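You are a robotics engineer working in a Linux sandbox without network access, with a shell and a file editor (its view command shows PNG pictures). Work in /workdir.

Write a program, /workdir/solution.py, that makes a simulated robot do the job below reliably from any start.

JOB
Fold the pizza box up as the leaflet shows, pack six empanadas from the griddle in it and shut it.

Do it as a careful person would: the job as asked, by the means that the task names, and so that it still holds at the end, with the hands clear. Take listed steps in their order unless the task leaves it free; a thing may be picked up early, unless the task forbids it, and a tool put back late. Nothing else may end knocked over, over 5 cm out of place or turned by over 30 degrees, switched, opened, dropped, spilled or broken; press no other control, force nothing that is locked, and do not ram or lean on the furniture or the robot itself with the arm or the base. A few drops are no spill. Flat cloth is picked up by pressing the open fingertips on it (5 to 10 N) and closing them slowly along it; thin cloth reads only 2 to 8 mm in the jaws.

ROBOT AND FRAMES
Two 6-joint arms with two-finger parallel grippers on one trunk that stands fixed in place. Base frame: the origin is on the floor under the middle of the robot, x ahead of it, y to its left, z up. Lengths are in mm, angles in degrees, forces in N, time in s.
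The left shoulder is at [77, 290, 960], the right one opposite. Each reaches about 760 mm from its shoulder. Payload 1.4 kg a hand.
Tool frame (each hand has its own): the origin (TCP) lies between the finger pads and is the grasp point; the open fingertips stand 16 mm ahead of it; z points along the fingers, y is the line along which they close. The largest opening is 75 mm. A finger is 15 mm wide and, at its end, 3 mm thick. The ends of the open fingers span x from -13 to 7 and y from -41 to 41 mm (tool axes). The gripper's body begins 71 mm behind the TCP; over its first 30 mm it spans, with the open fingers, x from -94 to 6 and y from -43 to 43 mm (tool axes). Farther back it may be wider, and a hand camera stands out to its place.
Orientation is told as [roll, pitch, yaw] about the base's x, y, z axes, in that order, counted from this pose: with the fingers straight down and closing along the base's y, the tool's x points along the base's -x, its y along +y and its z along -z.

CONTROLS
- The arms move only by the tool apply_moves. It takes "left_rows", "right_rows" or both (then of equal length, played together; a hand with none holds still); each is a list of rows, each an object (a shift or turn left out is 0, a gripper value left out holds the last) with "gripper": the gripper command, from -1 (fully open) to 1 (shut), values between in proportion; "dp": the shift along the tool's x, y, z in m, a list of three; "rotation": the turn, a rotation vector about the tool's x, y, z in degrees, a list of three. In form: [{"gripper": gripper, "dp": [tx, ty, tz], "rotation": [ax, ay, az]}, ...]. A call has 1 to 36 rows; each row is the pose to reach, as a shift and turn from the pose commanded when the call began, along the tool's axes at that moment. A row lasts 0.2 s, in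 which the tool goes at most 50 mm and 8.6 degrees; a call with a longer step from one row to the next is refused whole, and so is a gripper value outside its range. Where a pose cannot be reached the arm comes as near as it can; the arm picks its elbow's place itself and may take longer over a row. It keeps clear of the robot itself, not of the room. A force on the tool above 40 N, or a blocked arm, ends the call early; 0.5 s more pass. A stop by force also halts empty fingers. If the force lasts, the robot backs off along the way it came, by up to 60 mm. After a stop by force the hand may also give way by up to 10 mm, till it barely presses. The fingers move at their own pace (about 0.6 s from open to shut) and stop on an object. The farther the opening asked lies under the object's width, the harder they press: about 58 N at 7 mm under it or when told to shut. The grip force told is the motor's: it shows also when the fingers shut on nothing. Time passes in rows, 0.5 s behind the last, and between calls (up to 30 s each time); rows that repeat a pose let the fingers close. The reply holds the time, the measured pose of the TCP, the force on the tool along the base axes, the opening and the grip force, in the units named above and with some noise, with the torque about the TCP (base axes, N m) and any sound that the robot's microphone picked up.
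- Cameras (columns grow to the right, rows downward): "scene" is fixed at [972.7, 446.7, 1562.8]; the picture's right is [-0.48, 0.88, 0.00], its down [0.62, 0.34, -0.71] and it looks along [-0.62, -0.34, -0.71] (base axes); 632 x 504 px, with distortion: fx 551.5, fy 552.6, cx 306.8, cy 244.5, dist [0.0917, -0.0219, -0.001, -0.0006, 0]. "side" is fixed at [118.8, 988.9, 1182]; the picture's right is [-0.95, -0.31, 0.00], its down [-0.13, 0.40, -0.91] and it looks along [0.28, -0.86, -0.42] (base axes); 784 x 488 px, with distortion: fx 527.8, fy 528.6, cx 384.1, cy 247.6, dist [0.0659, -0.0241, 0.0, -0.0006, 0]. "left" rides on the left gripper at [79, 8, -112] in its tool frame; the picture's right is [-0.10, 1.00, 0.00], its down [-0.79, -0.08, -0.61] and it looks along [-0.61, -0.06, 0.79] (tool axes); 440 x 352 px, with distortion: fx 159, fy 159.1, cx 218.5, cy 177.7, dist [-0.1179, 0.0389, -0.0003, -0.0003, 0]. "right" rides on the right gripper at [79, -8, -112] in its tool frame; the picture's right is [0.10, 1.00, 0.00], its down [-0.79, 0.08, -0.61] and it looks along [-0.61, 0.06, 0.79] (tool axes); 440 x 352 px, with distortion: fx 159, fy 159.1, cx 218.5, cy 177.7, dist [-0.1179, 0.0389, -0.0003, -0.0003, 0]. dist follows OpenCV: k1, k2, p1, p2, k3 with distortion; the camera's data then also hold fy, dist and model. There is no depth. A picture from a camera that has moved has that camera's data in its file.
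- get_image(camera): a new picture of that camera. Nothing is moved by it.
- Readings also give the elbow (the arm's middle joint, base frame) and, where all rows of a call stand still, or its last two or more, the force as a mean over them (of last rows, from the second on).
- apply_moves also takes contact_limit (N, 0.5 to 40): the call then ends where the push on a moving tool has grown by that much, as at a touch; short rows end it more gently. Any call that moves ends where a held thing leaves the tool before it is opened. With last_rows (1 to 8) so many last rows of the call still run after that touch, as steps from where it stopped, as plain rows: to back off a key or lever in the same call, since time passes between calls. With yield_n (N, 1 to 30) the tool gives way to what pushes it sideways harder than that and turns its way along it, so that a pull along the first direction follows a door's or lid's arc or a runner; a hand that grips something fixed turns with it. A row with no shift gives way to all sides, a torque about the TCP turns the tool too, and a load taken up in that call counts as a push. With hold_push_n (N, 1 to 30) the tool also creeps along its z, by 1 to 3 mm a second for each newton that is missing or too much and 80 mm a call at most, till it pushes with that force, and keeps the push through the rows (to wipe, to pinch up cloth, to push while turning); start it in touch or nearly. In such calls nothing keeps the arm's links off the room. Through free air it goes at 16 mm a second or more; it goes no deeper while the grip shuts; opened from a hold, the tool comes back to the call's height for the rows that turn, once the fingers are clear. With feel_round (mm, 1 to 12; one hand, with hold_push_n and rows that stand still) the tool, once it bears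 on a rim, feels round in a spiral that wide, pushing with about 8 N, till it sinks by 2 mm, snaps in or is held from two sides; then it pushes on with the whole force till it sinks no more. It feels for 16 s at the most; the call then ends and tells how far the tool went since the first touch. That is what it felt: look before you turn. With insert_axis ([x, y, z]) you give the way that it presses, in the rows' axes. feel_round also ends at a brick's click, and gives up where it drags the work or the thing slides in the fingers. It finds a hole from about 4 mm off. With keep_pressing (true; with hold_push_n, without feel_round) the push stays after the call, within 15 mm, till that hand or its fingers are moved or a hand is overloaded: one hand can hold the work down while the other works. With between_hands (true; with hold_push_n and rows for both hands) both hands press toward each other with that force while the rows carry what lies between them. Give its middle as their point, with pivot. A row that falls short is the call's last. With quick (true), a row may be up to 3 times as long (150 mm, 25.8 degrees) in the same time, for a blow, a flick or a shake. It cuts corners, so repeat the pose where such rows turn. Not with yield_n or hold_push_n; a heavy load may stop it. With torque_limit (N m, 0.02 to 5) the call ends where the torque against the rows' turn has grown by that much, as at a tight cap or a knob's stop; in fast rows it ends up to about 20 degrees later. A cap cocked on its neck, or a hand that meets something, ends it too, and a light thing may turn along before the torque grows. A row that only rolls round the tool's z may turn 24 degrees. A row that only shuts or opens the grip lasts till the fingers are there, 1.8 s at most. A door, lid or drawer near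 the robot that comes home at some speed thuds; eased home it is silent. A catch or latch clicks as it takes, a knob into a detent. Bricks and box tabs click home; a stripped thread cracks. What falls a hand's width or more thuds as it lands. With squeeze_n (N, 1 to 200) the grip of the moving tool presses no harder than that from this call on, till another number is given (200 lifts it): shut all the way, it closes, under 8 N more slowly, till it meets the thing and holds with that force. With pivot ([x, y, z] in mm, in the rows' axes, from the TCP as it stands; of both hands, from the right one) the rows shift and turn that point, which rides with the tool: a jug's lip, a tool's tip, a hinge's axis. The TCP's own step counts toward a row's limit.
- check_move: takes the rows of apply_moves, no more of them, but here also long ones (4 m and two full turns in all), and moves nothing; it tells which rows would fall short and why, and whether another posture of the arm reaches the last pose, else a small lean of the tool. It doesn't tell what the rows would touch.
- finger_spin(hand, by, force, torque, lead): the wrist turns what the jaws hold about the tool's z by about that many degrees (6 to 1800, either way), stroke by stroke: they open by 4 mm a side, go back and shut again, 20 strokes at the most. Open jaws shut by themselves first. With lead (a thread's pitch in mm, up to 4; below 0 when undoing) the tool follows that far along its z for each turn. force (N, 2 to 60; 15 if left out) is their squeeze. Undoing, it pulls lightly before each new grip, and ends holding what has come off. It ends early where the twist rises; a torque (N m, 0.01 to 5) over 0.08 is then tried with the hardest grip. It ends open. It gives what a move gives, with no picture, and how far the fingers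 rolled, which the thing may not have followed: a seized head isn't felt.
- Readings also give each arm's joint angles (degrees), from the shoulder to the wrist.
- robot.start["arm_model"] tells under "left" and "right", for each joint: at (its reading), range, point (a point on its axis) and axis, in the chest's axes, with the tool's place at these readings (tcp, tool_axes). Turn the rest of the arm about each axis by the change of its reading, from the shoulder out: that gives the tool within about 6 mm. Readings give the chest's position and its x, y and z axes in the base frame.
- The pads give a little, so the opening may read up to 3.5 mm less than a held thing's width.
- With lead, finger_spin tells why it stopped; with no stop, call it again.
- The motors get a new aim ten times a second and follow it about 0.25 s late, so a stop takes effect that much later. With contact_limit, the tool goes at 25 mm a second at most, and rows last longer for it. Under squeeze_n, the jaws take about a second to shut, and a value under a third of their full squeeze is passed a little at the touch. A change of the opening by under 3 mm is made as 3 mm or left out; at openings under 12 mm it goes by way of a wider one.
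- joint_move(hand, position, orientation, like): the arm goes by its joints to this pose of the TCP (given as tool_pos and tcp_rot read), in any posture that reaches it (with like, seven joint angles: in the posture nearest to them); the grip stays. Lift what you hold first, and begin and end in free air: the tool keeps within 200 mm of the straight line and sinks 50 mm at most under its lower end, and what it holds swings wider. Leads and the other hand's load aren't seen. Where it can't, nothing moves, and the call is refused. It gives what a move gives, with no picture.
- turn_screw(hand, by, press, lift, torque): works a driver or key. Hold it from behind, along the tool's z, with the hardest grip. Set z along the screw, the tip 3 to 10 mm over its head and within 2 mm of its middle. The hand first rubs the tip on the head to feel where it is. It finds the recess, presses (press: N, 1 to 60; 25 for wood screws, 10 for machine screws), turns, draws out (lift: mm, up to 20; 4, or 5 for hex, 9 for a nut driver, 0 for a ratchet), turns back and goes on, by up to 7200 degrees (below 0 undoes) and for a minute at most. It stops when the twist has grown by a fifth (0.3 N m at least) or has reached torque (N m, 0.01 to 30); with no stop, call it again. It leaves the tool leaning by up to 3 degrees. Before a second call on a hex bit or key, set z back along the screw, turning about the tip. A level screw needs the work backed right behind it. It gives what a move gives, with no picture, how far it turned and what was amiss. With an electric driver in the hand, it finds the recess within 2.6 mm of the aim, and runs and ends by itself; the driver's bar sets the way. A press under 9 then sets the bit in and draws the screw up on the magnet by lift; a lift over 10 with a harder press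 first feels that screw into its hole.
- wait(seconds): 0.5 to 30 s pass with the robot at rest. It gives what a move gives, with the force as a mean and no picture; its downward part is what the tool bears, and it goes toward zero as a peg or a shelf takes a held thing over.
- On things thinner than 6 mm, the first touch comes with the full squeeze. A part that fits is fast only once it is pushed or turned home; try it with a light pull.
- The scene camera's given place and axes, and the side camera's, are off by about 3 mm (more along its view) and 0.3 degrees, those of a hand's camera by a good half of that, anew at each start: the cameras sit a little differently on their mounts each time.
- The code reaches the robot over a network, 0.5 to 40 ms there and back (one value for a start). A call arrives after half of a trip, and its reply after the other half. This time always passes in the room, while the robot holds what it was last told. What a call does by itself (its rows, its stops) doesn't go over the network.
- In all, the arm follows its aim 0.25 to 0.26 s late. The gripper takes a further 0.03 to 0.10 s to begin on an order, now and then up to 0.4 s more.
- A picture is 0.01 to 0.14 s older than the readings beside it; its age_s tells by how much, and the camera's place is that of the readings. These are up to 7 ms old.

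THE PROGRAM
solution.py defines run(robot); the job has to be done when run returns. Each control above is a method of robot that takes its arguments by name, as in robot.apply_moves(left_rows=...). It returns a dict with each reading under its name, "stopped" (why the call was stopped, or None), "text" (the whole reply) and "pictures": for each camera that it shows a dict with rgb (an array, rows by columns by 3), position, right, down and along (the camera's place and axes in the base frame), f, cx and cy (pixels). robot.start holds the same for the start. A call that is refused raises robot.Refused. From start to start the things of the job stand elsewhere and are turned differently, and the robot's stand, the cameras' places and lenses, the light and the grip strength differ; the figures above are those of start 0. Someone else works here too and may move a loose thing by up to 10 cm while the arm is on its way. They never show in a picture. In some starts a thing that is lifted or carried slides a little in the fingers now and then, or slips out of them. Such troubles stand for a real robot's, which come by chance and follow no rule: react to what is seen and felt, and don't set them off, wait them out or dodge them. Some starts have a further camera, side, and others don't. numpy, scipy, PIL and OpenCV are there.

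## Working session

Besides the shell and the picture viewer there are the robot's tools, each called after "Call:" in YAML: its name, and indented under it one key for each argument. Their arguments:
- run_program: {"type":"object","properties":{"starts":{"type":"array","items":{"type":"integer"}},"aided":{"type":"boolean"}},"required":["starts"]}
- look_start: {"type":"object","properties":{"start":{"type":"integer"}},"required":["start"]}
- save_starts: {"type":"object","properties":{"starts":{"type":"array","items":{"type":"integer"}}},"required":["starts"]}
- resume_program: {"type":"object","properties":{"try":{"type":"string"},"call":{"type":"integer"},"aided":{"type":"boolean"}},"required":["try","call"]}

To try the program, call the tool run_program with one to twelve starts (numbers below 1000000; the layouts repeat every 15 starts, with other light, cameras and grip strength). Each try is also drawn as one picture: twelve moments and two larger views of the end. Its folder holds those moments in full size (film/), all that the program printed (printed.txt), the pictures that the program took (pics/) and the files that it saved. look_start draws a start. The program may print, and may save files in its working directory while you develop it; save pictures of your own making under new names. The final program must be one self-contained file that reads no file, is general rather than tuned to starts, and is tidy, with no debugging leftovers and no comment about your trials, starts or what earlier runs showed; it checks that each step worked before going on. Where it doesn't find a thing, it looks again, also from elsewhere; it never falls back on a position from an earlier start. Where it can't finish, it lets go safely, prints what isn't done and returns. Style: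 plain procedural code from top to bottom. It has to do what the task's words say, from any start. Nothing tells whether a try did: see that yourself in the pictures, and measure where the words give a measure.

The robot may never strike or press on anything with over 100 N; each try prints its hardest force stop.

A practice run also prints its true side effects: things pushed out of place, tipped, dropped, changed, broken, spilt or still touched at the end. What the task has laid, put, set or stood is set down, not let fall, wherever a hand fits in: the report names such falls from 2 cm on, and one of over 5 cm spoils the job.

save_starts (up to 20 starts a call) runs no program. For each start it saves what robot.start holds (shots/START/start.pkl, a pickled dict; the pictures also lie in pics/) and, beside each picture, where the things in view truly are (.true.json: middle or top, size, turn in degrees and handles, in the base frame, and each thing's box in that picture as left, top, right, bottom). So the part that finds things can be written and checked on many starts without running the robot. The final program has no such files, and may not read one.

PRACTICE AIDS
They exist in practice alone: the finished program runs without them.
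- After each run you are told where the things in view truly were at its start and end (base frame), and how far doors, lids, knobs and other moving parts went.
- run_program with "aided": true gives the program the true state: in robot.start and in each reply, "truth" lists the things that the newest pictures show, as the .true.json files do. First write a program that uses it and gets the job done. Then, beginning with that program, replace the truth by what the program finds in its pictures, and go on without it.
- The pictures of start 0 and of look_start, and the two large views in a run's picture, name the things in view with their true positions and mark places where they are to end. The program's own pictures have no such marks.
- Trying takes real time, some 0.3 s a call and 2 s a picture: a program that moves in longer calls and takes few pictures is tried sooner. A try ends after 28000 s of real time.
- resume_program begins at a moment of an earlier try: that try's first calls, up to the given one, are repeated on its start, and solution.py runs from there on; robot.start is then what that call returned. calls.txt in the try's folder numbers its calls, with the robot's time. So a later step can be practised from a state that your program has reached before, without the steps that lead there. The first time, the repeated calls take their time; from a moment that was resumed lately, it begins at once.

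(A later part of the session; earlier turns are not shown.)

```bash
cd /workdir; cat dev/base.py dev/ex.py
```

```text
import numpy as np, pickle
from scipy.spatial.transform import Rotation as Rot
np.set_printoptions(precision=1,suppress=True,linewidth=200)
R0=np.diag([-1.,1,-1])
def rpy2R(r): return Rot.from_euler('xyz',r,degrees=True).as_matrix()@R0
def R2rpy(R): return Rot.from_matrix(R@R0.T).as_euler('xyz',degrees=True)
def rx(a): a=np.radians(a);c,s=np.cos(a),np.sin(a);return np.array([[1,0,0],[0,c,-s],[0,s,c]])
def ry(a): a=np.radians(a);c,s=np.cos(a),np.sin(a);return np.array([[c,0,s],[0,1,0],[-s,0,c]])
def rz(a): a=np.radians(a);c,s=np.cos(a),np.sin(a);return np.array([[c,-s,0],[s,c,0],[0,0,1]])
SG={'left':-1,'right':1}
LO=np.array([-148,-88,2,-88,2,-118.]);HI=np.array([173,118,175,88,178,118.])
def fk(h,q,full=False):
    m=SG[h]; A=rz(m*q[0]); sh=np.array([60,-300*m,960.])+A@[20,0,0]
    el=sh+A@ry(q[1])@[0,0,264]; wr=el+A@ry(q[1]+q[2]-13.75)@[0,0,252.2]
    B=A@ry(q[1]+q[2]+q[3]); W=wr+B@[0,0,74]
    R=B@rx(m*(q[4]-90))@rz(m*q[5]); p=W+R@[44,0,166.3]
    return (p,R,sh,el,wr,W,A,B) if full else (p,R)
def ik(h,p,R):
    m=SG[h]; W=p-R@[44,0,166.3]; d=W-[60,-300*m,960.]
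    az=np.degrees(np.arctan2(d[1],d[0])); L=rz(-az)@R
    z=L[:,2]; b=-np.degrees(np.arcsin(np.clip(z[1],-1,1))); a=np.degrees(np.arctan2(z[0],z[2]))%360
    M=(ry(a)@rx(b)).T@L; c=np.degrees(np.arctan2(M[1,0],M[0,0]))
    r=np.hypot(d[0],d[1])-20-74*np.sin(np.radians(a)); zz=d[2]-74*np.cos(np.radians(a))
    D=np.hypot(r,zz); ce=(D*D-264**2-252.2**2)/(2*264*252.2)
    ce=min(ce,1)
    e=np.arccos(max(ce,-1)); q2=np.degrees(np.arctan2(r,zz)-np.arctan2(252.2*np.sin(e),264+252.2*np.cos(e)))
    q3=np.degrees(e)+13.75
    return np.array([m*az,q2,q3,a-q2-q3,90+m*b,m*c])
def margin(h,p,R):
    q=ik(h,np.array(p,float),R)
    if q is None: return -99
    return min((q-LO).min(),(HI-q).min(),q[2]-25)
def joints(r,h): return np.array(r[h+'_joint angles'])[[0,1,3,4,5,6]]
def pose(r,h): return np.array(r[h+'_tool_pos']),rpy2R(r[h+'_tcp_rot'])
cmd={};S={}
def init(robot):
    S['robot']=robot; S['r']=robot.start; S['log']=[]
    for h in('left','right'): cmd[h]=pose(robot.start,h)
def rows_for(h,way,step,turn):
    p0,Ra=cmd[h]; out=[]; pa,Rl=p0,Ra
    for w in way:
        p,R=np.array(w[0],float),w[1]; g=w[2] if len(w)>2 else None
        rv=Rot.from_matrix(Rl.T@R).as_rotvec()
        n=int(max(1,np.ceil(np.linalg.norm(p-pa)/step),np.ceil(np.degrees(np.linalg.norm(rv))/turn)))
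        for i in range(1,n+1):
            out.append((pa+(p-pa)*i/n,Rl@Rot.from_rotvec(rv*i/n).as_matrix(),g))
        pa,Rl=p,R
    return out
def play(ways,step=30,turn=7,quiet=False,**kw):
    seq={h:rows_for(h,w,step,turn) for h,w in ways.items()}
    n=max(len(s) for s in seq.values())
    for s in seq.values(): s+= [s[-1]]*(n-len(s))
    for k in range(0,n,36):
        arg={}
        for h,s in seq.items():
            p0,Ra=cmd[h]; rows=[]
            for p,R,g in s[k:k+36]:
                row=dict(dp=(Ra.T@(p-p0)/1000).tolist(),rotation=Rot.from_matrix(Ra.T@R).as_rotvec(degrees=True).tolist())
                if g is not None: row['gripper']=float(g)
                rows.append(row)
            arg[h+'_rows']=rows; cmd[h]=s[k:k+36][-1][:2]
        r=S['r']=S['robot'].apply_moves(**arg,**kw)
        if r['stopped'] or 'out of reach' in r['text']:
            for h in seq: cmd[h]=pose(r,h)
            break
    S.setdefault('all',[]).append((dict(cmd),{k:v for k,v in r.items() if k not in('pictures',)}))
    if not quiet:
        for h in seq:
            p,R=pose(r,h)
            print(h[0],'cmd',cmd[h][0],'err',p-cmd[h][0],np.degrees(Rot.from_matrix(R@cmd[h][1].T).as_rotvec()),'F',r[h+'_wrist_force'],'w',r[h+'_gripper_width'],r[h+'_grasp_force'],[l for l in r['text'].split('\n') if 'sound' in l or 'hear' in l])
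    return r
def go(h,p,R,g=None,**kw): return play({h:[(p,R,g)]},**kw)
def snap(c,tag=''):
    r=S['robot'].get_image(camera=c)
    S['log'].append(dict(tag=tag,cam=c,pic=r['pictures'][c],r={k:v for k,v in S['r'].items() if k!='pictures'},truth=r.get('truth'),cmd=dict(cmd)))
    return r['pictures'][c]
def save(): pickle.dump(S['log'],open('log.pkl','wb')); pickle.dump(S.get('all'),open('all.pkl','wb'))
KP=np.array([80,80,80,10,10,10.])
def jac(h,q):
    p,R,sh,el,wr,W,A,Bm=fk(h,q,True); m=SG[h]
    ax=[(np.array([60,-300*m,960.]),m*np.array([0,0,1.])),(sh,A[:,1]),(el,A[:,1]),(wr,A[:,1]),(W,m*Bm[:,0]),(W,m*R[:,2])]
    return np.array([np.r_[np.cross(a,(p-o)/1000),a] for o,a in ax]).T
def loaded(h,p,R,F,M):
    q=ik(h,p,R); d=np.degrees(jac(h,q).T@np.r_[F,M]/KP); return fk(h,q+d*min(1,11/max(abs(d).max(),1e-6)))
def wrench(h):
    q=ik(h,*pose(S['r'],h)); return np.linalg.solve(jac(h,q).T,KP*np.radians(ik(h,*cmd[h])-q))
import sys
from cal6 import *
import base,clear
from geo import boxpose
LOG=open('log.txt','w',buffering=1)
import builtins
def plog(*a): builtins.print(*a,file=LOG)
base.print=plog
B={}
class Far(Exception): pass
SHORT={'left side':'LS','right side':'RS','left front ear':'LFE','right front ear':'RFE','left back ear':'LBE','right back ear':'RBE','front wall':'FW','wall top':'WT','inner wall':'IW','back wall':'BW','lid':'LID','left lid wing':'LW','right lid wing':'RW'}
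def state(tag=''):
    T=S['r']['truth']; b=[t for t in T if t['name']=='pizza box']
    plog('  >',tag,'t',S['r']['clock'],(b[0]['centre'],b[0]['yaw'],b[0]['tilt']) if b else None,' '.join('%s=%.0f'%(SHORT.get(t['name'][10:],t['name'][10:]),t['now']) for t in T if 'now' in t))
def setbox(c=None,yaw=None):
    if c is None:
        T={t['name']:t for t in S['r']['truth']}; P=[];Q=[]
        for n,uv in(('',(0,0)),(' left side',(-101.5,0)),(' right side',(101.5,0)),(' front wall',(0,-101.5)),(' back wall',(0,101.5))):
            t=T.get('pizza box'+n)
            if t: P.append(uv);Q.append(t.get('pivot',t['centre'])[:2])
        if T.get('pizza box back wall',{'now':0})['now']<1 and T.get('pizza box lid',{'now':0})['now']<1:
            for n,uv in((' lid',(0,154)),(' lid flap',(0,346))):
                t=T.get('pizza box'+n)
                if t: P.append(uv);Q.append(t['pivot'][:2])
        if len(P)<2: plog('nobox'); return
        P=np.array(P,float)@[1,1j];Q=np.array(Q)@[1,1j]; a=np.angle(((Q-Q.mean())*np.conj(P-P.mean())).sum())
        if abs(P-P.mean()).max()<60 and 'pizza box' in T: a=np.radians(T['pizza box']['yaw'])
        z=Q.mean()-P.mean()*np.exp(1j*a); c=[z.real,z.imag]; yaw=np.degrees(a)
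    B['c']=np.array([c[0],c[1],740.]);B['R']=rz(yaw)
def ori(psi,roll=0,pitch=0): return rz(psi)@rx(roll)@ry(pitch)@R0
def W(h,tip,R,w=None,f=0,g=None,F=None,F2=None):
    "tip: box coords of pad tip of finger f (+1/-1, 0 middle) at opening w"
    Rw=B['R']@R; p=B['c']+B['R']@np.array(tip,float)-Rw@[0,f*(w or 0)/2,16]
    a,A=reading(h,p,Rw)
    if margin(h,a,A)<0: plog('MARGIN',h,np.round(tip),ik(h,a,A)); raise Far()
    if F is not None:
        Fa=B['R']@np.array(F,float); Fb=B['R']@np.array(F2 if F2 is not None else [0,0,0],float)
        a,A=loaded(h,a,A,Fa+Fb,(np.cross(Rw@[0,f*(w or 0)/2,16],Fa)+np.cross(Rw@[0,-f*(w or 0)/2,16],Fb))/1000)
    if margin(h,a,A)<0: plog('MARGIN',h,np.round(tip),ik(h,a,A)); raise Far()
    return a,A,(g if g is not None else None if w is None else 1-w/37.5)
def tips(h):
    p,R=true(h); w=S['r'][h+'_gripper_width']
    plog('    tips',h[0],*[(p+R@[0,f*w/2,16]-B['c'])@B['R'] for f in(-1,1)])
def mv(h,*ws,tag=None,**kw):
    r=play({h:[W(h,*w) for w in ws]},quiet=True,**kw); brief([h],tag); chk(r); return r
def mv2(wl,wr,tag='',**kw):
    r=play({'left':[W('left',*w) for w in wl],'right':[W('right',*w) for w in wr]},quiet=True,**kw); brief(['left','right'],tag); chk(r); return r
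PREV={}
def chk(r):
    if 'out of reach' in r['text'] or (r['stopped'] and 'left the tool' not in r['stopped']): raise Far()
def brief(hs,tag=''):
    r=S['r']; s=str(tag)+': '
    for h in hs:
        p,R=true(h); w=r[h+'_gripper_width']; t=[(p+R@[0,f*w/2,16]-B['c'])@B['R'] for f in(-1,1)]
        s+='%s %s%s F%s w%.0f/%.1f '%(h[0],t[0].round().astype(int),t[1].round().astype(int) if w>3 else '',(wrench(h)[:3]@B['R']).round().astype(int),w,r[h+'_grasp_force'])
    g=clear.gap(*[clear.balls(h,*pose(r,h)) for h in('left','right')])
    if g<40: s+='GAP%.0f '%g
    now={}; angle('')
    for t in r['truth']:
        if t['name']=='pizza box': now['box']='%.0f,%.0f,%.0f/%.0f/%.0f'%(*t['centre'],t['yaw'],t['tilt'])
        if 'now' in t: now[SHORT.get(t['name'][10:],t['name'][10:])]=int(round(t['now']))
    if r['stopped'] or 'out of reach' in r['text']: tag=tag or ''
    if tag is None: return
    s+=' '.join('%s=%s'%(k,v) for k,v in now.items() if PREV.get(k,0)!=v); PREV.update(now)
    if tag!=None: plog(s,*[l.replace('approached as far as the arm can','')[:130] for l in r['text'].split('\n') if l and not l.startswith(('stops so far','clock','left_','right_','chest','left joints','right joints'))])
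def wait(t,tag=None):
    S['r']=S['robot'].wait(seconds=t); brief([],tag)
def boxnow():
    b=[t for t in S['r']['truth'] if t['name']=='pizza box'][0]; return (np.array(b['centre'])-B['c'])@B['R']
def drag(h,at,d,psi=0,z=-3):
    at=np.array(at,float); d=np.array(d,float); R=ori(psi)
    mv(h,([*at,100],R,75),([*at,12],R,75)); mv(h,([*at,z],R,75),step=4)
    c=at.copy()
    for i in range(8):
        e=d-boxnow()[:2]
        if np.linalg.norm(e)<2.5: break
        c=c+e; mv(h,([*c,z],R,75),step=10)
    p,_=true(h); t=(p-B['c'])@B['R']
    mv(h,([t[0],t[1],z],R,75)); mv(h,([t[0],t[1],100],R,75)); snap(h); wait(.5); setbox()
ANG={}
def angle(name):
    for t in S['r']['truth']:
        if 'now' in t: ANG[t['name'][10:]]=t['now']
    return ANG.get(name,0)
class Counted:
    def __init__(s,r,n=0): s.r=r; s.n=n; s.start=r.start; s.Refused=r.Refused
    def __getattr__(s,k):
        def f(**a): s.n+=1; return getattr(s.r,k)(**a)
        return f
HOLD={}
def begin(robot,name=None):
    init(Counted(robot))
    if name is None: setbox(); return
    d=pickle.load(open('/workdir/dev/marks/%s.pkl'%name,'rb')); S['robot'].n=d['n']
    for a,b in zip((cmd,B,HOLD,ANG,PREV),d['s']): a.update(b)
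def mark(name):
    import os
    plog('MARK',name,os.getcwd()[-11:],S['robot'].n); pickle.dump(dict(n=S['robot'].n,s=(cmd,B,HOLD,ANG,PREV)),open('/workdir/dev/marks/%s.pkl'%name,'wb'))
```

```bash
cd /workdir; cat dev/fold.py
```

```text
from ex import *
Z=np.array([0,0,-1.])
def G(w): return 1-w/37.5
sin=lambda a: np.sin(np.radians(a)); cos=lambda a: np.cos(np.radians(a))
def shift(h,at,d,psi=0):
    at=np.array([*at,3.]); d=np.array([*d,0.]); R=ori(psi); n=d/np.linalg.norm(d)
    mv(h,(at+[0,0,70],R,75),(at+[0,0,10],R,75),(at,R,75,0,None,8*Z),step=15)
    mv(h,(at+d,R,75,0,None,8*Z+5*n),step=10)
    mv(h,(at+d,R,75,0,None,8*Z),(at+d+[0,0,70],R,75),step=15); snap(h); wait(.5); setbox()
class Flap:
    def __init__(s,h,hinge,psi,name,L,pitch=0,flip=1):
        s.h,s.name,s.L=h,name,L; s.e=np.array([*hinge,0.]); s.d=rz(psi)@[0,1,0]; s.o=flip
        s.O=lambda a: ori(psi,a,pitch)@rz(0 if flip>0 else 180); s.zt=6*abs(sin(pitch))
    def P(s,x,z): return s.e+x*s.d+[0,0,z+s.zt]
def crack(f,D=22,sq=16,top=24,turn=5):
    h,O,o,L=f.h,f.O,f.o,f.L; x=L*cos(angle(f.name))+4
    mv(h,(f.P(x-75,70),O(0),75,-o),squeeze_n=sq)
    mv(h,(f.P(x-75,14),O(-2.3),75,-o),(f.P(x-75,2),O(-2.3),75,-o,None,D*Z,2*Z),step=12)
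    mv(h,(f.P(x-75,2),O(-2.3),70,-o,0.0,D*Z,2*Z),tag='close')
    w=S['r'][h+'_gripper_width']
    mv(h,(f.P(x-75,2),O(top),w-2,-o,0.,D*Z),turn=turn,tag='crack')
    mv(h,(f.P(x-75,2),O(top),75,-o,None,5*Z),(f.P(x-75,8),O(0),75,-o),(f.P(x-75,70),O(0),75,-o),turn=8); snap(h); wait(.5,'rest'); setbox()
def grab(f,sq=30,al=42):
    h,O,o,L=f.h,f.O,f.o,f.L; t0=angle(f.name); s=min(28,L*sin(t0)-1); plog('--- grab',f.name,t0,s)
    X=lambda t: L*cos(t)+1.5*sin(t); Zt=lambda t: 1.5+L*sin(t)-1.5*cos(t)-s; Wd=lambda t: s*cos(t)/sin(t)+3/sin(t)
    mv(h,(f.P(X(t0)+5,70),O(0),75,o),squeeze_n=sq)
    mv(h,(f.P(X(t0)+5,max(Zt(t0),0)),O(-3),75,o,None,1*Z),step=15,tag='in')
    w0=min(70,Wd(t0)+2)
    mv(h,(f.P(X(t0),max(Zt(t0),0)),O(-3),w0,o,None,1*Z),(f.P(X(t0)-1,max(Zt(t0),0)),O(-3),w0,o,None,1*Z),step=3,tag='near')
    ts=t0+(90-t0)*np.linspace(0,1,9)[1:]**1.5; way=[(f.P(X(t),Zt(t)),O(0),Wd(t),o,G(Wd(t)-2) if t<80 else 1,2*Z) for t in ts]
    mv(h,*way[:3],tag='th%.0f'%ts[2]); mv(h,*way[3:6],tag='th%.0f'%ts[5]); mv(h,*way[6:],way[-1],tag='th90')
    r=L-s; T=lambda t,r=r: f.P(r*cos(t)+1.5*sin(t),1.5+r*sin(t)-1.5*cos(t))
    mv(h,*[(T(90+a),O(a),3,o,1,3*Z) for a in np.linspace(0,al,8)[1:]],tag='rolled',turn=8); snap(h)
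    t=90+al; zt=T(t)[2]-f.zt; way=[]
    for a in np.linspace(al,np.degrees(np.arcsin((zt-7)/75)),6):
        way.append((T(t),O(a),min(75,(zt-7)/sin(a)),o,None,8*Z))
    mv(h,*way,turn=8,tag='opened')
    way=[(T(x),O(np.degrees(np.arcsin(max(0,T(x)[2]-f.zt-7)/75))),75,o,None,12*Z) for x in np.linspace(t,178,7)[1:]]
    mv(h,*way,turn=8,tag='flat'); snap(h)
    mv(h,*[(T(x,r),O(12),75,o) for x in(150,120,100)],(f.P(40,r),O(5),75,o),(f.P(40,90),O(0),75,o),turn=8,step=15); snap(h); wait(.5,'rest'); setbox()
def foldup(f,goal=80):
    plog('=====',f.name)
    for i in range(5):
        a=angle(f.name)
        if a>goal: break
        crack(f) if a<13 else grab(f)
def lean(h,tip,psi=None,least=0,room=22):
    "hand pointing away from its shoulder, leaning no more than needed"
    p=B['c']+B['R']@np.array(tip,float); d=p-[60,-300*SG[h],0]
    az=np.degrees(np.arctan2(d[1],d[0])-np.arctan2(B['R'][1,0],B['R'][0,0]))
    for t in range(least,55,3):
        R=rz(az)@ry(-t)@rz(0 if psi is None else psi-az)@R0
        a,A=reading(h,p-B['R']@R@[0,0,16],B['R']@R); q=ik(h,a,A)
        if q[2]>25+room: break
    return R,t
def hold(h,uv,F=22,least=0):
    R,t=lean(h,[*uv,3],least=least); z=3+6*sin(t); plog('hold',h,uv,t); HOLD[h]=(uv,R,z)
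    mv(h,([*uv,90],R,75)); mv(h,([*uv,z+12],R,75),([*uv,z],R,75,0,None,F*Z),step=15,tag='held')
def letgo(h,up=90):
    uv,R,z=HOLD.pop(h); mv(h,([*uv,z],R,75),([*uv,up],R,75),step=20)
def arcfold(f,top=172,k=0.005):
    h,O,o,L=f.h,f.O,f.o,f.L; t0=angle(f.name); s0=min(18,L*sin(t0)-4); plog('--- arc',f.name,t0,s0)
    X=lambda t: L*cos(t)+1.5*sin(t); Ez=lambda t: 1.5+L*sin(t)-1.5*cos(t); r=L-18
    M=lambda t: k*min(t-t0,0.424*t+7)*1000
    T=lambda t: f.P(r*cos(t)+1.5*sin(t),1.5+r*sin(t)-1.5*cos(t)); N=lambda t: -f.d*sin(t)-Z*cos(t)
    mv(h,(f.P(X(t0)+9,70),O(0),75,o)); mv(h,(f.P(X(t0)+9,Ez(t0)-s0),O(0),75,o),step=20,tag='in')
    way=[(f.P(X(t0),Ez(t0)-s0),O(0),75,o,None,-3*f.d)]
    for t in np.arange(t0,90,8):
        s=np.interp(t,[50,90],[s0,18]); way.append((f.P(X(t),Ez(t)-s),O(0),75,o,None,-4*f.d-Z*np.interp(t,[50,80],[2,0])))
    mv(h,*way[:5],step=6,tag='a'); 
    if way[5:]: mv(h,*way[5:],step=8,tag='b')
    way=[(T(t),O(0),75,o,None,N(t)*M(t)/r) for t in np.linspace(95,top,9)]
    mv(h,*way[:4],tag='c'); mv(h,*way[4:7],tag='d'); mv(h,*way[7:],way[-1],tag='e'); snap(h)
    mv(h,*[(T(t),O(0),75,o) for t in(150,120,90)],(f.P(20,r+5),O(0),75,o),(f.P(20,90),O(0),75,o),step=15); snap(h); wait(.5,'rest'); setbox()
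def foldup(f,top=172,k=0.005):
    plog('=====',f.name)
    for i in range(4):
        if angle(f.name)>13: break
        crack(f)
    arcfold(f,top,k)
def crack2(f,a=8,D=16,F2=4,sq=11,top=33,turn=7):
    h,O,o,L=f.h,f.O,f.o,f.L; t0=angle(f.name); w=a+L*cos(t0)+6; r0=-np.degrees(3/w)
    plog('--- crack2',f.name,a,D,F2,sq,top,turn)
    mv(h,(f.P(-a,70),O(0),w,-o),squeeze_n=sq)
    mv(h,(f.P(-a,14),O(r0),w,-o),(f.P(-a,2),O(r0),w,-o,None,D*Z,F2*Z),step=12)
    mv(h,(f.P(-a,2),O(r0),w-6,-o,1,D*Z,F2*Z),tag='close')
    w=S['r'][h+'_gripper_width']
    mv(h,(f.P(-a,2),O(top),w-1,-o,1,D*Z),turn=turn,tag='crack')
    mv(h,(f.P(-a,2),O(top),75,-o,None,5*Z),(f.P(-a-12,8),O(top/2),75,-o),(f.P(-a-12,70),O(0),75,-o),turn=8); snap(h); wait(.5,'rest'); setbox()
FL=dict(RS=Flap('left',(101.5,40),-90,'right side',51.8),LS=Flap('left',(-101.5,60),90,'left side',51.8,flip=-1),
 RW=Flap('left',(97.1,255),-90,'right lid wing',44),LW=Flap('left',(-97.1,255),90,'left lid wing',44,flip=-1),LF=Flap('left',(0,346),0,'lid flap',44.3),
 IW=Flap('right',(0,-159.3),180,'inner wall',50.2,flip=-1))
def lift1(f,mode,P=8,lead=5,top=40,steps=(8,16,24,32,40)):
    h,L=f.h,f.L; plog('--- lift1',f.name,mode,P,lead); psi=np.degrees(np.arctan2(f.d[1],f.d[0]))-90
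    O=(lambda a: ori(psi,a)@rz(90)@np.eye(3)) if mode=='x' else f.O
    if mode=='x' and (O(0)[:,0]@f.d)>0: O=lambda a: ori(psi,a)@rz(-90)
    half=6 if mode=='x' else 3
    def T(t,dx=0,dz=0):
        a=t+lead; c=f.P(L*cos(t)+dx,L*sin(t)+dz); return c+half*(f.d*cos(a)-Z*sin(a))
    mv(h,(T(0,7,70),O(lead),0),squeeze_n=200); snap(h)
    mv(h,(T(0,7,12),O(lead),0),(T(0,7),O(lead),0,0,None,4*Z),step=12,tag='down')
    mv(h,(T(0),O(lead),0,0,None,4*Z-P*f.d),step=6,tag='push')
    t0=0
    for t1 in steps:
        mv(h,*[(T(t),O(t+lead),0,0,None,-P*(f.d*cos(t)-Z*sin(t))+min(2.5,t/6)*(-f.d*sin(t)-Z*cos(t))) for t in np.linspace(t0,t1,int((t1-t0)/4)+1)[1:]],tag='t%d'%t1); t0=t1
    mv(h,(T(t0,12),O(t0+lead),0),(T(t0,15,50),O(10),0)); snap(h); wait(.5,'rest'); setbox()
def crack3(f,D=16,F2=6,top=36,n=5,aend=8):
    h,O,o,L=f.h,f.O,f.o,f.L; t0=angle(f.name); plog('--- crack3',f.name,D,F2,top,n)
    x0=L*cos(t0); r0=-2.3
    mv(h,(f.P(x0+4-75,70),O(0),75,-o),squeeze_n=200)
    mv(h,(f.P(x0+4-75,14),O(r0),75,-o),(f.P(x0+4-75,2),O(r0),75,-o,None,D*Z,F2*Z),step=12)
    a0=min(67-x0,aend+12)
    mv(h,(f.P(-a0,2),O(r0),a0+x0,-o,G(a0+x0-1.5),D*Z,F2*Z),tag='close')
    way=[]
    for s in np.linspace(0,1,n+1)[1:]:
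        t=top*s; a=a0+(aend-a0)*s; dx,dz=a+L*cos(t),L*sin(t); w=np.hypot(dx,dz)
        way.append((f.P(-a,2),O(r0+np.degrees(np.arctan2(dz,dx))),w,-o,G(w-1.5),(D+2)*Z))
    mv(h,*way,turn=8.5,tag='crack'); R=way[-1][1]
    mv(h,(f.P(-a,2),R,75,-o,None,5*Z),(f.P(-a-12,8),O(15),75,-o),(f.P(-a-12,70),O(0),75,-o),turn=8); snap(h); wait(.5,'rest'); setbox()
def tipnow(h,f):
    p,R=true(h); return (p+R@[0,f*S['r'][h+'_gripper_width']/2,16]-B['c'])@B['R']
def crack4(f,D=18,Fi=4,sq=13,top=36,turn=3,a=16):
    h,O,o,L=f.h,f.O,f.o,f.L; t0=angle(f.name); plog('--- crack4',f.name,D,Fi,sq,top,turn,a)
    x0=L*cos(t0); w=min(75,a+x0+7); r0=-np.degrees(3/w); P=f.P(x0+7-w,3)
    mv(h,(P+[0,0,67],O(0),w,-o),squeeze_n=sq)
    mv(h,(P+[0,0,10],O(r0),w,-o),(P,O(r0),w,-o,None,3*Z,3*Z),step=12,tag='land')
    P=tipnow(h,-o)
    mv(h,(P,O(r0),w,-o,None,D*Z,3*Z-2*f.d),(P,O(r0),w-7,-o,1,D*Z,3*Z-Fi*f.d),tag='close')
    w=S['r'][h+'_gripper_width']; P=tipnow(h,-o); a=w-x0; way=[]
    for t in np.arange(turn,top+1,turn)*1.0:
        dx,dz=a+L*cos(max(t,t0)),L*sin(t)
        way.append((P,O(r0+np.degrees(np.arctan2(dz,dx))),np.hypot(dx,dz),-o,1,D*Z,-Fi*f.d))
    mv(h,*way,turn=8.5,tag='crack'); R=way[-1][1]
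    mv(h,(P,R,75,-o,None,5*Z),(P-8*f.d+[0,0,6],O(15),75,-o),(P-8*f.d+[0,0,67],O(0),75,-o),turn=8); snap(h); wait(.5,'rest'); setbox()
def foldup(f,top=140,k=0.005):
    plog('=====',f.name)
    for i in range(4):
        if angle(f.name)>9: break
        crack4(f,top=36)
    arcfold(f,top,k)
SS=np.linspace(0,66,23)
FING=np.array([[x,y*np.interp(s,[0,16,71],[3,7,22])*(1 if x>0 else .6),-s] for s in SS for x in(6,np.interp(s,[0,16,44,66],[-6,-20,-50,-94])) for y in(-1,1)])
def reachout(R,d,up):
    P=FING@R.T; return (P[P[:,2]<up]@d).max()
def ear(h,su,sv,R,top=140,r=40,zt=24):
    nm=('right' if su>0 else 'left'); sg=angle(nm+' side'); name=nm+(' back ear' if sv>0 else ' front ear'); plog('=====',name,sg)
    e=np.array([su*cos(sg),0,sin(sg)]); n=np.array([-su*sin(sg),0,cos(sg)]); v=np.array([0,sv,0.]); H=np.array([su*101.5,sv*98.2,1.5])+zt*e
    def T(t,gap=0):
        m=sin(t)*v-cos(t)*n; return H+r*(cos(t)*v+sin(t)*n)+m*(1.5+gap+reachout(R,-m,50-zt))
    m=lambda t: sin(t)*v-cos(t)*n
    t0=angle(name)
    mv(h,(T(t0,10)+[0,0,60],R,0),squeeze_n=200); mv(h,(T(t0,10),R,0),tag='in')
    ts=np.linspace(t0,top,15); way=[(T(t),R,0,0,None,-m(t)*(0.5+t/100)) for t in ts]
    mv(h,*way[:8],tag='half'); mv(h,*way[8:],way[-1],tag='top'); snap(h)
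    mv(h,*[(T(t,2),R,0) for t in(120,100,80)],(T(70,8),R,0),(T(70,8)+[0,0,60],R,0)); snap(h); wait(.5,'rest'); setbox()
def recover(h,g=-1):
    p,R=cmd[h]; play({h:[(p,R,g),(p,R,g),(p+[0,0,70],R,g)]},quiet=True); cmd[h]=pose(S['r'],h); snap(h); wait(.5,'recovered'); setbox()
def foldup(f,top=140,k=0.005):
    plog('=====',f.name)
    for i in range(4):
        if angle(f.name)>9: break
        try: crack4(f,top=36)
        except Far: recover(f.h)
    arcfold(f,top,k)
def grab2(f,al=0,D=6,sq=45):
    h,O,o,L=f.h,f.O,f.o,f.L; t0=angle(f.name); s=min(26,L*sin(t0)-1); plog('--- grab2',f.name,t0,s)
    X=lambda t: L*cos(t)+1.5*sin(t); Zt=lambda t: 1.5+L*sin(t)-1.5*cos(t)-s; Wd=lambda t: s*cos(t)/sin(t)+3/sin(t)
    w0=min(75,Wd(t0)+18); low=Zt(t0)<4; r0=-2.3*low
    mv(h,(f.P(X(t0)+8,70),O(0),w0,o),squeeze_n=sq)
    mv(h,(f.P(X(t0)+8,Zt(t0)+10),O(r0),w0,o),(f.P(X(t0)+8,Zt(t0)),O(r0),w0,o,None,low*3*Z),step=15,tag='in')
    ts=np.degrees(np.arctan2(s,np.linspace(s/np.tan(np.radians(t0)),0,11)))
    way=[(f.P(X(t),Zt(t)),O(0),Wd(t),o,G(Wd(t)-3) if t<89 else 1,(D if low else 2)*Z) for t in ts]
    mv(h,*way[:6],tag='th%.0f'%ts[5]); mv(h,*way[6:],way[-1],tag='th90')
    r=L-s; T=lambda t,r=r: f.P(r*cos(t)+1.5*sin(t),1.5+r*sin(t)-1.5*cos(t))
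    if al:
        way=[(T(90+a),O(a),3,o,1,3*Z) for a in np.linspace(0,al,8)]
        mv(h,*way[1:],tag='rolled',turn=8); mv(h,*way[-2::-1],tag='back',turn=8)
    mv(h,(f.P(10,r),O(0),60),(f.P(12,r),O(0),60),(f.P(20,75),O(0),60),step=20); snap(h); wait(.5,'rest'); setbox()
def foldup(f,al=45):
    plog('=====',f.name)
    for i in range(7):
        a=angle(f.name)
        if a>60: break
        try: crack4(f) if a<9 else grab2(f,al*(a>28))
        except Far: recover(f.h)
FL['IW']=Flap('left',(0,-159.3),180,'inner wall',50.2,flip=-1)
```

```bash
cd /workdir; cat dev/front.py
```

```text
from fold import *
def outside(P0,R,org,axes,ext,mh):
    for s in np.arange(-25,70,1.):
        q=(P0+s*mh+FING@R.T-org)@axes.T
        if not((q[:,0]>ext[0])&(q[:,0]<ext[1])&(q[:,1]>ext[2])&(q[:,1]<ext[3])&(q[:,2]<1.5)).any(): break
    return P0+s*mh
def ear2(h,su,sv,R,top=135,r=38,zt=26):
    nm=('right' if su>0 else 'left'); sg=angle(nm+' side'); name=nm+(' back ear' if sv>0 else ' front ear'); plog('=====',name,sg)
    e=np.array([su*cos(sg),0,sin(sg)]); n=np.array([-su*sin(sg),0,cos(sg)]); v=np.array([0,sv,0.]); H=np.array([su*101.5,sv*98.2,1.5])
    m=lambda t: sin(t)*v-cos(t)*n
    def T(t,gap=0):
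        b=cos(t)*v+sin(t)*n; mh=m(t)*[1,1,0]; mh/=np.linalg.norm(mh)
        return outside(H+zt*e+r*b,R,H,np.array([e,b,m(t)]),(0,51,0,61),mh)+gap*mh
    t0=angle(name)
    mv(h,(T(t0,12)+[0,0,65],R,0),squeeze_n=200); mv(h,(T(t0,12),R,0),tag='in')
    ts=np.linspace(t0,top,15); way=[(T(t),R,0,0,None,-m(t)*(0.5+t/100)) for t in ts]
    mv(h,*way[:8],tag='half'); mv(h,*way[8:],tag="top"); wait(3)
    mv(h,*[(T(t,2),R,0) for t in(120,100,80)],(T(65,8),R,0),(T(65,8)+[0,0,65],R,0)); snap(h); wait(.5,'rest'); setbox()
def place(h,x,y,yaw,at=(0,20),D=8):
    at=np.array([*at,3.])
    for i in range(3):
        d=(np.array([x,y,740])-B['c'])@B['R']; a=yaw-np.degrees(np.arctan2(B['R'][1,0],B['R'][0,0])); plog('place',d,a)
        if np.linalg.norm(d)<8 and abs(a)<3: break
        R=ori(0); e=d+rz(a)@at; n=(e-at)/np.linalg.norm(e-at)
        mv(h,(at+[0,0,80],R,75),(at+[0,0,10],R,75),(at,R,75,0,None,D*Z),step=20)
        mv(h,(at,R,75,0,None,D*Z+.5*D*n),(e,ori(a),75,0,None,D*Z+.5*D*n),step=8)
        p=tipnow(h,0); mv(h,(p,ori(a),75,0,None,D*Z),(p+[0,0,80],ori(a),75),step=15); snap(h); wait(.5,'placed'); setbox()
def leanR(h,tip,t,psi):
    d=B['c']+B['R']@np.array(tip,float)-[60,-300*SG[h],0]; az=np.degrees(np.arctan2(d[1],d[0])-np.arctan2(B['R'][1,0],B['R'][0,0])); return rz(az)@ry(-t)@rz(psi-az)@R0
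def hold2(h,uv,t,psi,F=20,w=0):
    R=leanR(h,[*uv,3],t,psi); z=3+6*abs(R[2,0])+(w/2+1)*abs(R[2,1]); HOLD[h]=(uv,R,z,w)
    mv(h,([*uv,90],R,w),squeeze_n=200); mv(h,([*uv,z+12],R,w),([*uv,z],R,w,0,None,F*Z),step=15,tag='held')
def letgo2(h,up=90):
    uv,R,z,w=HOLD.pop(h); mv(h,([*uv,z],R,w),([*uv,up],R,w),step=20)
def crack5(f,D=18,Fi=4,sq=13,top=36,turn=3,a=16,t0=None,stage=99,dw=0):
    h,O,o,L=f.h,f.O,f.o,f.L; t0=angle(f.name) if t0 is None else t0; plog('--- crack5',f.name,D,Fi,sq,top,turn,a,t0)
    x0=L*cos(t0); w=min(75,a+x0+7); r0=-np.degrees(3/w); P=f.P(x0+7-w,3)
    mv(h,(P+[0,0,67],O(0),w,-o),squeeze_n=sq)
    mv(h,(P+[0,0,10],O(r0),w,-o),(P,O(r0),w,-o,None,3*Z,3*Z),step=12,tag='land')
    P=tipnow(h,-o)
    mv(h,(P,O(r0),w,-o,None,D*Z,3*Z-2*f.d),(P,O(r0),w-7,-o,1,D*Z,3*Z-Fi*f.d),tag='close')
    w=S['r'][h+'_gripper_width']; P=tipnow(h,-o); a=w-x0; way=[]
    for t in np.arange(turn,top+1,turn)*1.0:
        dx,dz=a+L*cos(max(t,t0)),L*sin(t)
        way.append((P,O(r0+np.degrees(np.arctan2(dz,dx))),np.hypot(dx,dz),-o,1,D*Z,-Fi*f.d))
    for i in range(0,len(way),stage):
        mv(h,*way[i:i+stage],turn=8.5,tag='crack')
        if stage<99: snap(h); wait(.5,'')
    R=way[-1][1]; dw and wait(dw,"dwell")
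    mv(h,(P,R,75,-o,None,5*Z),(P-8*f.d+[0,0,6],O(15),75,-o),(P-8*f.d+[0,0,67],O(0),75,-o),turn=8); snap(h); wait(.5,'rest'); setbox()
FL['IW']=Flap('left',(-22,-156),180,'inner wall',53.5,flip=-1)
LAG={}
def track(h,ws,tag=None,gain=.8,cap=9,reset=False,**kw):
    "move through waypoints (tip,R,w,f[,g]) adding the joint lag seen so far"
    if reset or h not in LAG: LAG[h]=np.zeros(6)
    way=[]
    for w in ws:
        a,A,g=W(h,*w); q=ik(h,a,A); way.append((*fk(h,q+LAG[h]),g))
    r=play({h:way},quiet=True,**kw); brief([h],tag); chk(r)
    d=LAG[h]+gain*(q-ik(h,*pose(r,h))); LAG[h]=d*min(1,cap/max(abs(d).max(),1e-6))
def FP(x,z,u): return np.array([u,-101.5+x,z])
def plough(u=-10,lam=35,p=-15):
    h='right'; R=ori(0,lam,p); z0=1.7+6*sin(-p)*cos(lam); plog('--- plough')
    mv(h,(FP(-120,70,u),R,75,-1)); mv(h,(FP(-120,12,u),R,75,-1),(FP(-120,z0,u),R,75,-1,None,3*Z),step=12,tag='land')
    mv(h,(FP(-104,z0,u),R,75,-1,None,3*Z+[0,5,0]),step=5,tag='push'); snap(h)
    mv(h,(FP(-90,18,u),R,75,-1,None,[0,5,1]),step=6,tag='up1'); snap(h)
    mv(h,(FP(-66,40,u),R,75,-1,None,[0,4,1]),(FP(-42,56,u),R,75,-1,None,[0,3,1]),step=10,tag='up2'); snap(h)
    mv(h,(FP(-90,30,u),R,75,-1),(FP(-135,40,u),R,75,-1),(FP(-150,80,u),R,75,-1),step=20); snap(h); wait(.5,'rest')
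def chain(t1,phi,r):
    a=np.array([-cos(t1),sin(t1)])*51.2+[0,1.5]; b=a+6.6*np.array([-cos(t1+phi/2),sin(t1+phi/2)])
    t=t1+phi; return b+r*np.array([-cos(t),sin(t)])-1.5*np.array([sin(t),cos(t)])
def roll(u=-10,p=-25):
    h='right'; plog('--- roll'); O=lambda l: ori(0,l,p)
    mv(h,(FP(-135,60,u),O(45),0,1),squeeze_n=30); mv(h,(FP(-125,18,u),O(45),0,1),(FP(-85,20,u),O(45),0,1),tag='in',step=15)
    track(h,[(FP(-55,50,u),O(50),0,1)],'a',reset=True,step=10)
    track(h,[(FP(-25,75,u),O(55),25,1)],'b',step=10); snap(h)
    track(h,[(FP(0,82,u),O(55),45,1)],'c',step=10); snap(h)
    for phi,r,zl in((45,32,40),(65,31,38),(85,30,36),(105,30,32),(125,30,28),(145,30,24),(160,30,22)):
        U=chain(90,phi,r); d=U-[-2,zl]; track(h,[(FP(*U,u),O(np.degrees(np.arctan2(d[1],d[0]))),np.linalg.norm(d),1)],'phi%d'%phi,step=8,turn=5); snap(h)
    snap('side'); mark('roll')
    track(h,[(FP(8,20,u),O(0),10,1,1)]*5,'shut',squeeze_n=60); snap(h); snap('side')
    track(h,[(FP(20,20,u),O(0),40,1)]*3,'open'); mv(h,(FP(20,100,u),O(0),40,1)); snap(h); snap('side'); wait(.5,'rest')
def push(t1,phi,r,k=5.):
    U=chain(t1,phi,r); Hm=np.array([-cos(t1),sin(t1)])*53+[0,1.5]; M=lambda t,t0: k*max(0,min(t-t0,.424*t+7))
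    A=np.array([[U[1]-1.5,-U[0]],[U[1]-Hm[1],Hm[0]-U[0]]]); F=np.linalg.solve(A,[M(t1,15)*(1+.15*(t1>70)),M(phi/2,5)])
    return U,np.array([0,*F])
def roll(u=-10,p=-32,r=33):
    h='right'; plog('--- roll'); O=lambda l: ori(0,l,p)
    mv(h,(FP(-130,60,u),O(45),0,1),squeeze_n=60); mv(h,(FP(-120,24,u),O(45),0,1),(FP(*chain(16,12,r),u)+[0,-8,0],O(45),0,1),tag='in',step=15)
    def way(t1,phi,l,w):
        U,F=push(t1,phi,r)
        if np.linalg.norm(F)>7: F*=7/np.linalg.norm(F)
        return (FP(*U,u)+[0,-1.5,1.5+4*sin(-p)*(t1+phi>120)],O(l),w,1,None,F)
    mv(h,way(25,22,45,0),way(35,32,45,0),way(48,42,45,0),tag='a',step=8); snap(h)
    mv(h,way(60,52,45,20),way(70,62,40,40),tag='b',step=8); snap(h)
    mv(h,way(78,75,35,52),tag='c',step=6); snap(h)
    mv(h,way(84,90,28,52),tag='d',step=6); snap(h)
    mv(h,way(88,105,22,48),tag='e',step=6); snap(h); snap('side'); mark('roll')
    for phi,l,D,Fv in((120,15,7,2),(135,10,8,3),(150,5,7,3),(165,0,5,3)):
        U=chain(90,phi,r); w=(U[0]+2)/cos(l)
        mv(h,(FP(*U,u),O(l),w,1,None,D*Z,[0,Fv,0]),tag='phi%d'%phi,step=4,turn=3); snap(h)
    snap('side')
    mv(h,*[(FP(8,20,u),O(0),10,1,1,3*Z,[0,2,0])]*5,tag='shut'); snap(h); snap('side')
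    mv(h,*[(FP(20,20,u),O(0),40,1)]*3,tag='open'); mv(h,(FP(20,100,u),O(0),40,1)); snap(h); snap('side'); wait(.5,'rest')
def plough(u=-10,lam=35,p=-15,top=120):
    h='right'; R=ori(0,lam,p); z0=1.7+6*sin(-p)*cos(lam); plog('--- plough')
    def T(f):
        if f<55: s=np.interp(f,[5,55],[6,22]); return FP(-51.2-57*cos(f)+s*sin(lam),max(z0,57*sin(f)-s*cos(lam)+2),u)
        return FP(-51.2-35*cos(f)-3*sin(f),2+35*sin(f)-2*cos(f),u)
    mv(h,(FP(-120,70,u),R,75,-1)); mv(h,(FP(-120,12,u),R,75,-1),(FP(-120,z0,u),R,75,-1,None,3*Z),step=12,tag='land')
    mv(h,(T(5),R,75,-1,None,3*Z+[0,5,0]),step=5,tag='push')
    mv(h,*[(T(f),R,75,-1,None,[0,6,0]) for f in(12,20,28)],step=6,tag='28'); snap(h)
    mv(h,*[(T(f),R,75,-1,None,[0,4,-1]) for f in(37,46,55)],step=6,tag='55'); snap(h)
    mv(h,*[(T(f),R,75,-1,None,[0,3,-1.5]) for f in(66,78,90)],step=8,tag='90'); snap(h)
    mv(h,*[(T(f),R,75,-1,None,[0,2.5,-3]) for f in np.linspace(100,top,3)],step=8,tag='top'); snap(h)
    mv(h,(T(90),R,75,-1),(T(60),R,75,-1),(FP(-105,35,u),R,75,-1),(FP(-125,80,u),R,75,-1),step=20); snap(h); wait(.5,'rest')
def roll(u=-10,p=-32,r=28):
    h='right'; plog('--- roll'); O=lambda l: ori(0,l,p)
    def C(t1,f):
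        t=t1+f; return np.array([-cos(t1),sin(t1)])*51.2+[0,1.5]+(r+6.6)*np.array([-cos(t),sin(t)])-4*np.array([sin(t),cos(t)])
    mv(h,(FP(-110,70,u),O(45),0,1),squeeze_n=60); mv(h,(FP(-100,32,u),O(45),0,1),(FP(*C(0,55),u),O(45),0,1),tag='in',step=15)
    def way(t1,f,l,w,F=2.5): return (FP(*C(t1,f),u),O(l),w,1,None,F*np.array([0,cos(t1),-sin(t1)]))
    mv(h,way(5,70,45,0,1),way(12,80,45,0),way(30,85,45,0),tag='a',step=8); snap(h)
    mv(h,way(45,85,42,15),way(60,85,38,30),tag='b',step=8); snap(h)
    mv(h,way(75,88,32,46),tag='c',step=6); snap(h)
    mv(h,way(87,95,25,44,3),tag='d',step=6); snap(h); snap('side'); mark('roll')
    for phi,l,D,Fv in((110,20,5,0),(125,15,7,1),(140,10,8,2),(155,5,7,2),(168,0,5,2)):
        U=chain(90,phi,r); w=(U[0]+2)/cos(l)
        mv(h,(FP(*U,u),O(l),w,1,None,D*Z,[0,Fv,0]),tag='phi%d'%phi,step=4,turn=3); snap(h)
    snap('side')
    mv(h,*[(FP(8,20,u),O(0),10,1,1,3*Z,[0,1,0])]*5,tag='shut'); snap(h); snap('side')
    mv(h,*[(FP(20,20,u),O(0),40,1)]*3,tag='open'); mv(h,(FP(20,100,u),O(0),40,1)); snap(h); snap('side'); wait(.5,'rest')
def plough(u=-15,lam=35,p=-15,p2=-30,top=108):
    h='right'; R=ori(0,lam,p); z0=1.7+6*sin(-p)*cos(lam); plog('--- plough'); R2=ori(0,lam,p2)
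    def T(f,s): return FP(-55-53*cos(f)+s*sin(lam),max(z0,53*sin(f)-s*cos(lam)+2),u)
    mv(h,(FP(-120,70,u),R,75,-1),squeeze_n=40); mv(h,(FP(-120,12,u),R,75,-1),(FP(-120,z0,u),R,75,-1,None,3*Z),step=12,tag='land')
    mv(h,(T(5,6),R,75,-1,None,3*Z+[0,5,0]),step=5,tag='push')
    mv(h,*[(T(f,s),R,75,-1,None,[0,6,0]) for f,s in((14,9),(23,13),(32,17))],step=6,tag='32'); snap(h)
    mv(h,(T(40,20),R2,30,-1,None,[0,4,-1]),step=6,turn=4,tag='40'); snap(h)
    mv(h,(T(45,21),R2,12,-1,None,[0,3,-2]),(T(50,22),R2,7,-1,None,[0,2,-3]),*[(T(55,22),R2,3,-1,1,[0,2,-3])]*4,step=6,tag='shut'); snap(h)
    d=tipnow(h,0)-FP(-57,1.5,u); r=np.linalg.norm(d[1:]); plog('r',r)
    way=[(FP(-57-r*cos(f),1.5+r*sin(f),u),ori(0,90-f,p2),3,0,1,4*Z) for f in np.linspace(55,top,9)]
    mv(h,*way[:6],tag='mid'); mv(h,*way[6:],*way[-1:]*5,tag='top'); snap(h)
    mv(h,*way[::-1],tag='back'); a=way[0]
    mv(h,*[(a[0],a[1],40,0)]*2,(a[0]+[0,-30,45],a[1],40,0),(FP(-125,90,u),R,40,0),step=20); snap(h); wait(.5,'rest')
def track(h,ws,tag=None,gain=.8,cap=11,reset=False,**kw):
    if reset or h not in LAG: LAG[h]=np.zeros(6)
    way=[]
    for w in ws:
        a,A,g=W(h,*w); q=ik(h,*W(h,*w[:5])[:2]); d=ik(h,a,A)-q+LAG[h]; d*=min(1,cap/max(abs(d).max(),1e-6)); way.append((*fk(h,q+d),g))
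    r=play({h:way},quiet=True,**kw); e=tipnow(h,w[3])-w[0]; brief([h],tag and tag+' e%s lag%s'%(e.round().astype(int),d.round().astype(int))); chk(r)
    LAG[h]=np.clip(LAG[h]+gain*(q-ik(h,*pose(r,h))),-cap,cap); return e
def roll(u=-10,p=-32,r=27,F=5):
    h='right'; plog('--- roll'); O=lambda l: ori(0,l,p)
    def C(t1,f):
        t=t1+f; return np.array([-cos(t1),sin(t1)])*57.5+[0,1.5]+r*np.array([-cos(t),sin(t)])-4*np.array([sin(t),cos(t)])
    mv(h,(FP(-110,70,u),O(45),0,1),squeeze_n=60); mv(h,(FP(-100,30,u),O(45),0,1),(FP(*C(3,48),u),O(45),0,1),tag='in',step=15)
    def way(t1,f,l,w,F=F): return (FP(*C(t1,f),u),O(l),w,1,None,F*np.array([0,cos(t1),-sin(t1)]))
    track(h,[way(10,70,45,0,3)],'10',reset=True,step=6)
    for a in((20,80,45,0),(32,85,45,0),(44,85,42,10),(56,85,38,22),(68,88,34,36),(78,92,30,42),(86,98,25,42)):
        track(h,[way(*a)],'%d'%a[0],step=6); snap(h)
    snap('side'); mark('roll')
    for phi,l,D,Fv in((112,20,6,0),(126,15,7,1),(140,10,8,2),(154,5,7,3),(168,0,5,3)):
        U=chain(90,phi,r); w=(U[0]+2)/cos(l)
        track(h,[(FP(*U,u),O(l),w,1,None,D*Z,[0,Fv,0])],tag='phi%d'%phi,step=4,turn=3); snap(h)
    snap('side')
    mv(h,*[(FP(8,24,u),O(0),10,1,1,3*Z,[0,1,0])]*5,tag='shut'); snap(h); snap('side')
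    mv(h,*[(FP(20,20,u),O(0),40,1)]*3,tag='open'); mv(h,(FP(20,100,u),O(0),40,1)); snap(h); snap('side'); wait(.5,'rest')
def plough(u=-15,lam=35,p=-15,p2=-30,top=110):
    h='right'; R=ori(0,lam,p); z0=1.7+6*sin(-p)*cos(lam); plog('--- plough'); R2=ori(0,lam,p2)
    def T(f,s): return FP(-55-53*cos(f)+s*sin(lam),max(z0,53*sin(f)-s*cos(lam)+2),u)
    mv(h,(FP(-120,70,u),R,75,-1),squeeze_n=40); mv(h,(FP(-120,12,u),R,75,-1),(FP(-120,z0,u),R,75,-1,None,3*Z),step=12,tag='land')
    mv(h,(T(5,6),R,75,-1,None,3*Z+[0,5,0]),step=5,tag='push')
    mv(h,*[(T(f,s),R,75,-1,None,[0,6,0]) for f,s in((14,9),(23,13),(32,17))],step=6,tag='32')
    mv(h,(T(40,20),R2,30,-1,None,[0,4,-1]),step=6,turn=4,tag='40')
    mv(h,(T(45,21),R2,12,-1,None,[0,3,-2]),(T(50,22),R2,7,-1,None,[0,2,-3]),*[(T(55,22),R2,3,-1,1,[0,2,-3])]*4,step=6,tag='shut'); snap(h)
    d=tipnow(h,0)-FP(-57,6,u); r=np.linalg.norm(d[1:]); plog('r',r)
    P=lambda t1,f,F: (FP(-56.5*cos(t1)-r*cos(f),4+56.5*sin(t1)+r*sin(f),u),ori(0,90-f,p2),3,0,1,F)
    way=[P(0,f,4*Z) for f in np.linspace(55,top,9)]
    mv(h,*way[:6],tag='mid'); mv(h,*way[6:],*way[-1:]*5,tag='top'); snap(h)
    mv(h,*[P(t,f,5*np.array([0,sin(t),cos(t)])*min(1,t/20)) for t,f in((8,100),(16,97),(24,95),(32,95),(40,95),(48,97))],tag='lift'); snap(h)
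    a=P(22,75,None); mv(h,P(35,85,None),a,tag='back')
    mv(h,*[(a[0],a[1],40,0)]*2,(a[0]+[0,-15,50],a[1],40,0),(FP(-110,110,u),R,40,0),step=20); snap(h); wait(.5,'rest')
def raisewall(u=-10,p=-30,lam=45):
    h='right'; R=ori(0,lam,p); plog('--- raise'); t0=angle('front wall')
    def T(t): 
        if t<55: return FP(-53*cos(t)+14*sin(lam)-5,max(6,53*sin(t)-14*cos(lam)-2),u)
        return FP(-38*cos(t)-4.5*sin(t),1.5+38*sin(t)-4.5*cos(t),u)
    mv(h,(FP(-95,70,u),R,0),squeeze_n=60); mv(h,(FP(-75,8,u),R,0),(T(t0)+[0,-4,0],R,0),step=12,tag='in')
    way=lambda t: (T(t),R,0,0,None,5.5*np.array([0,sin(t),cos(t)]))
    for i,t in enumerate((t0+10,45,60,72,82,90)): track(h,[way(t)],'t%d'%t,reset=i==0,step=5)
    snap(h); mv(h,(T(70),R,0),(T(50)+[0,-15,0],R,0),(FP(-75,50,u),R,0),step=12); snap(h); wait(.5,'rest')
def roll(u=-10,p=-32,r=27):
    h='right'; plog('--- roll'); O=lambda l: ori(0,l,p)
    def C(t1,f):
        t=t1+f; return np.array([-cos(t1),sin(t1)])*57.5+[0,1.5]+r*np.array([-cos(t),sin(t)])-4*np.array([sin(t),cos(t)])
    t0=angle('front wall'); f0=angle('wall top')+angle('inner wall')
    mv(h,(FP(*C(t0,f0)+[-20,5],u),O(45),0,1),squeeze_n=60); mv(h,(FP(*C(t0,f0),u),O(45),0,1),tag='in',step=8)
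    def way(t1,f,l,w,F): return (FP(*C(t1,f),u),O(l),w,1,None,F*np.array([0,sin(t1+f-10),cos(t1+f-10)]))
    for i,a in enumerate(((56,64,45,15,2),(65,76,40,32,3.5),(73,88,34,44,5),(81,98,28,42,6),(88,106,24,39,7))):
        track(h,[way(*a)],'%d'%a[0],step=6,reset=i==0); snap(h)
    snap('side'); mark('roll')
    for phi,l,D,Fv in((118,18,7,1),(130,14,8,2),(142,10,8,3),(154,5,7,4),(168,0,5,4)):
        U=chain(90,phi,r); w=(U[0]+2)/cos(l)
        track(h,[(FP(*U,u),O(l),w,1,None,D*Z,[0,Fv,0])],tag='phi%d'%phi,step=4,turn=3); snap(h)
    snap('side')
    mv(h,*[(FP(8,24,u),O(0),10,1,1,3*Z,[0,1,0])]*5,tag='shut'); snap(h); snap('side')
    mv(h,*[(FP(20,20,u),O(0),40,1)]*3,tag='open'); mv(h,(FP(20,100,u),O(0),40,1)); snap(h); snap('side'); wait(.5,'rest')
def bend(f,top=145,F=7,dw=9,r=36):
    h,O,o=f.h,f.O,f.o; plog('--- bend',f.name)
    T=lambda t: f.P(r*cos(t)+1.5*sin(t),1.5+r*sin(t)-1.5*cos(t)); N=lambda t: -f.d*sin(t)-Z*cos(t)
    mv(h,(f.P(36,75),O(0),40,o)); mv(h,(f.P(36,35),O(0),40,o),step=20)
    mv(h,*[(T(t),O(0),40,o,None,N(t)*F*min(1,(t-70)/50)) for t in np.linspace(85,top,9)],tag='bent')
    wait(dw,'dwell %d'%dw)
    mv(h,*[(T(t),O(0),40,o) for t in(130,110,90)],(f.P(20,r+5),O(0),40,o),(f.P(20,80),O(0),40,o),step=15); snap(h); wait(.5,'rest'); setbox()
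```

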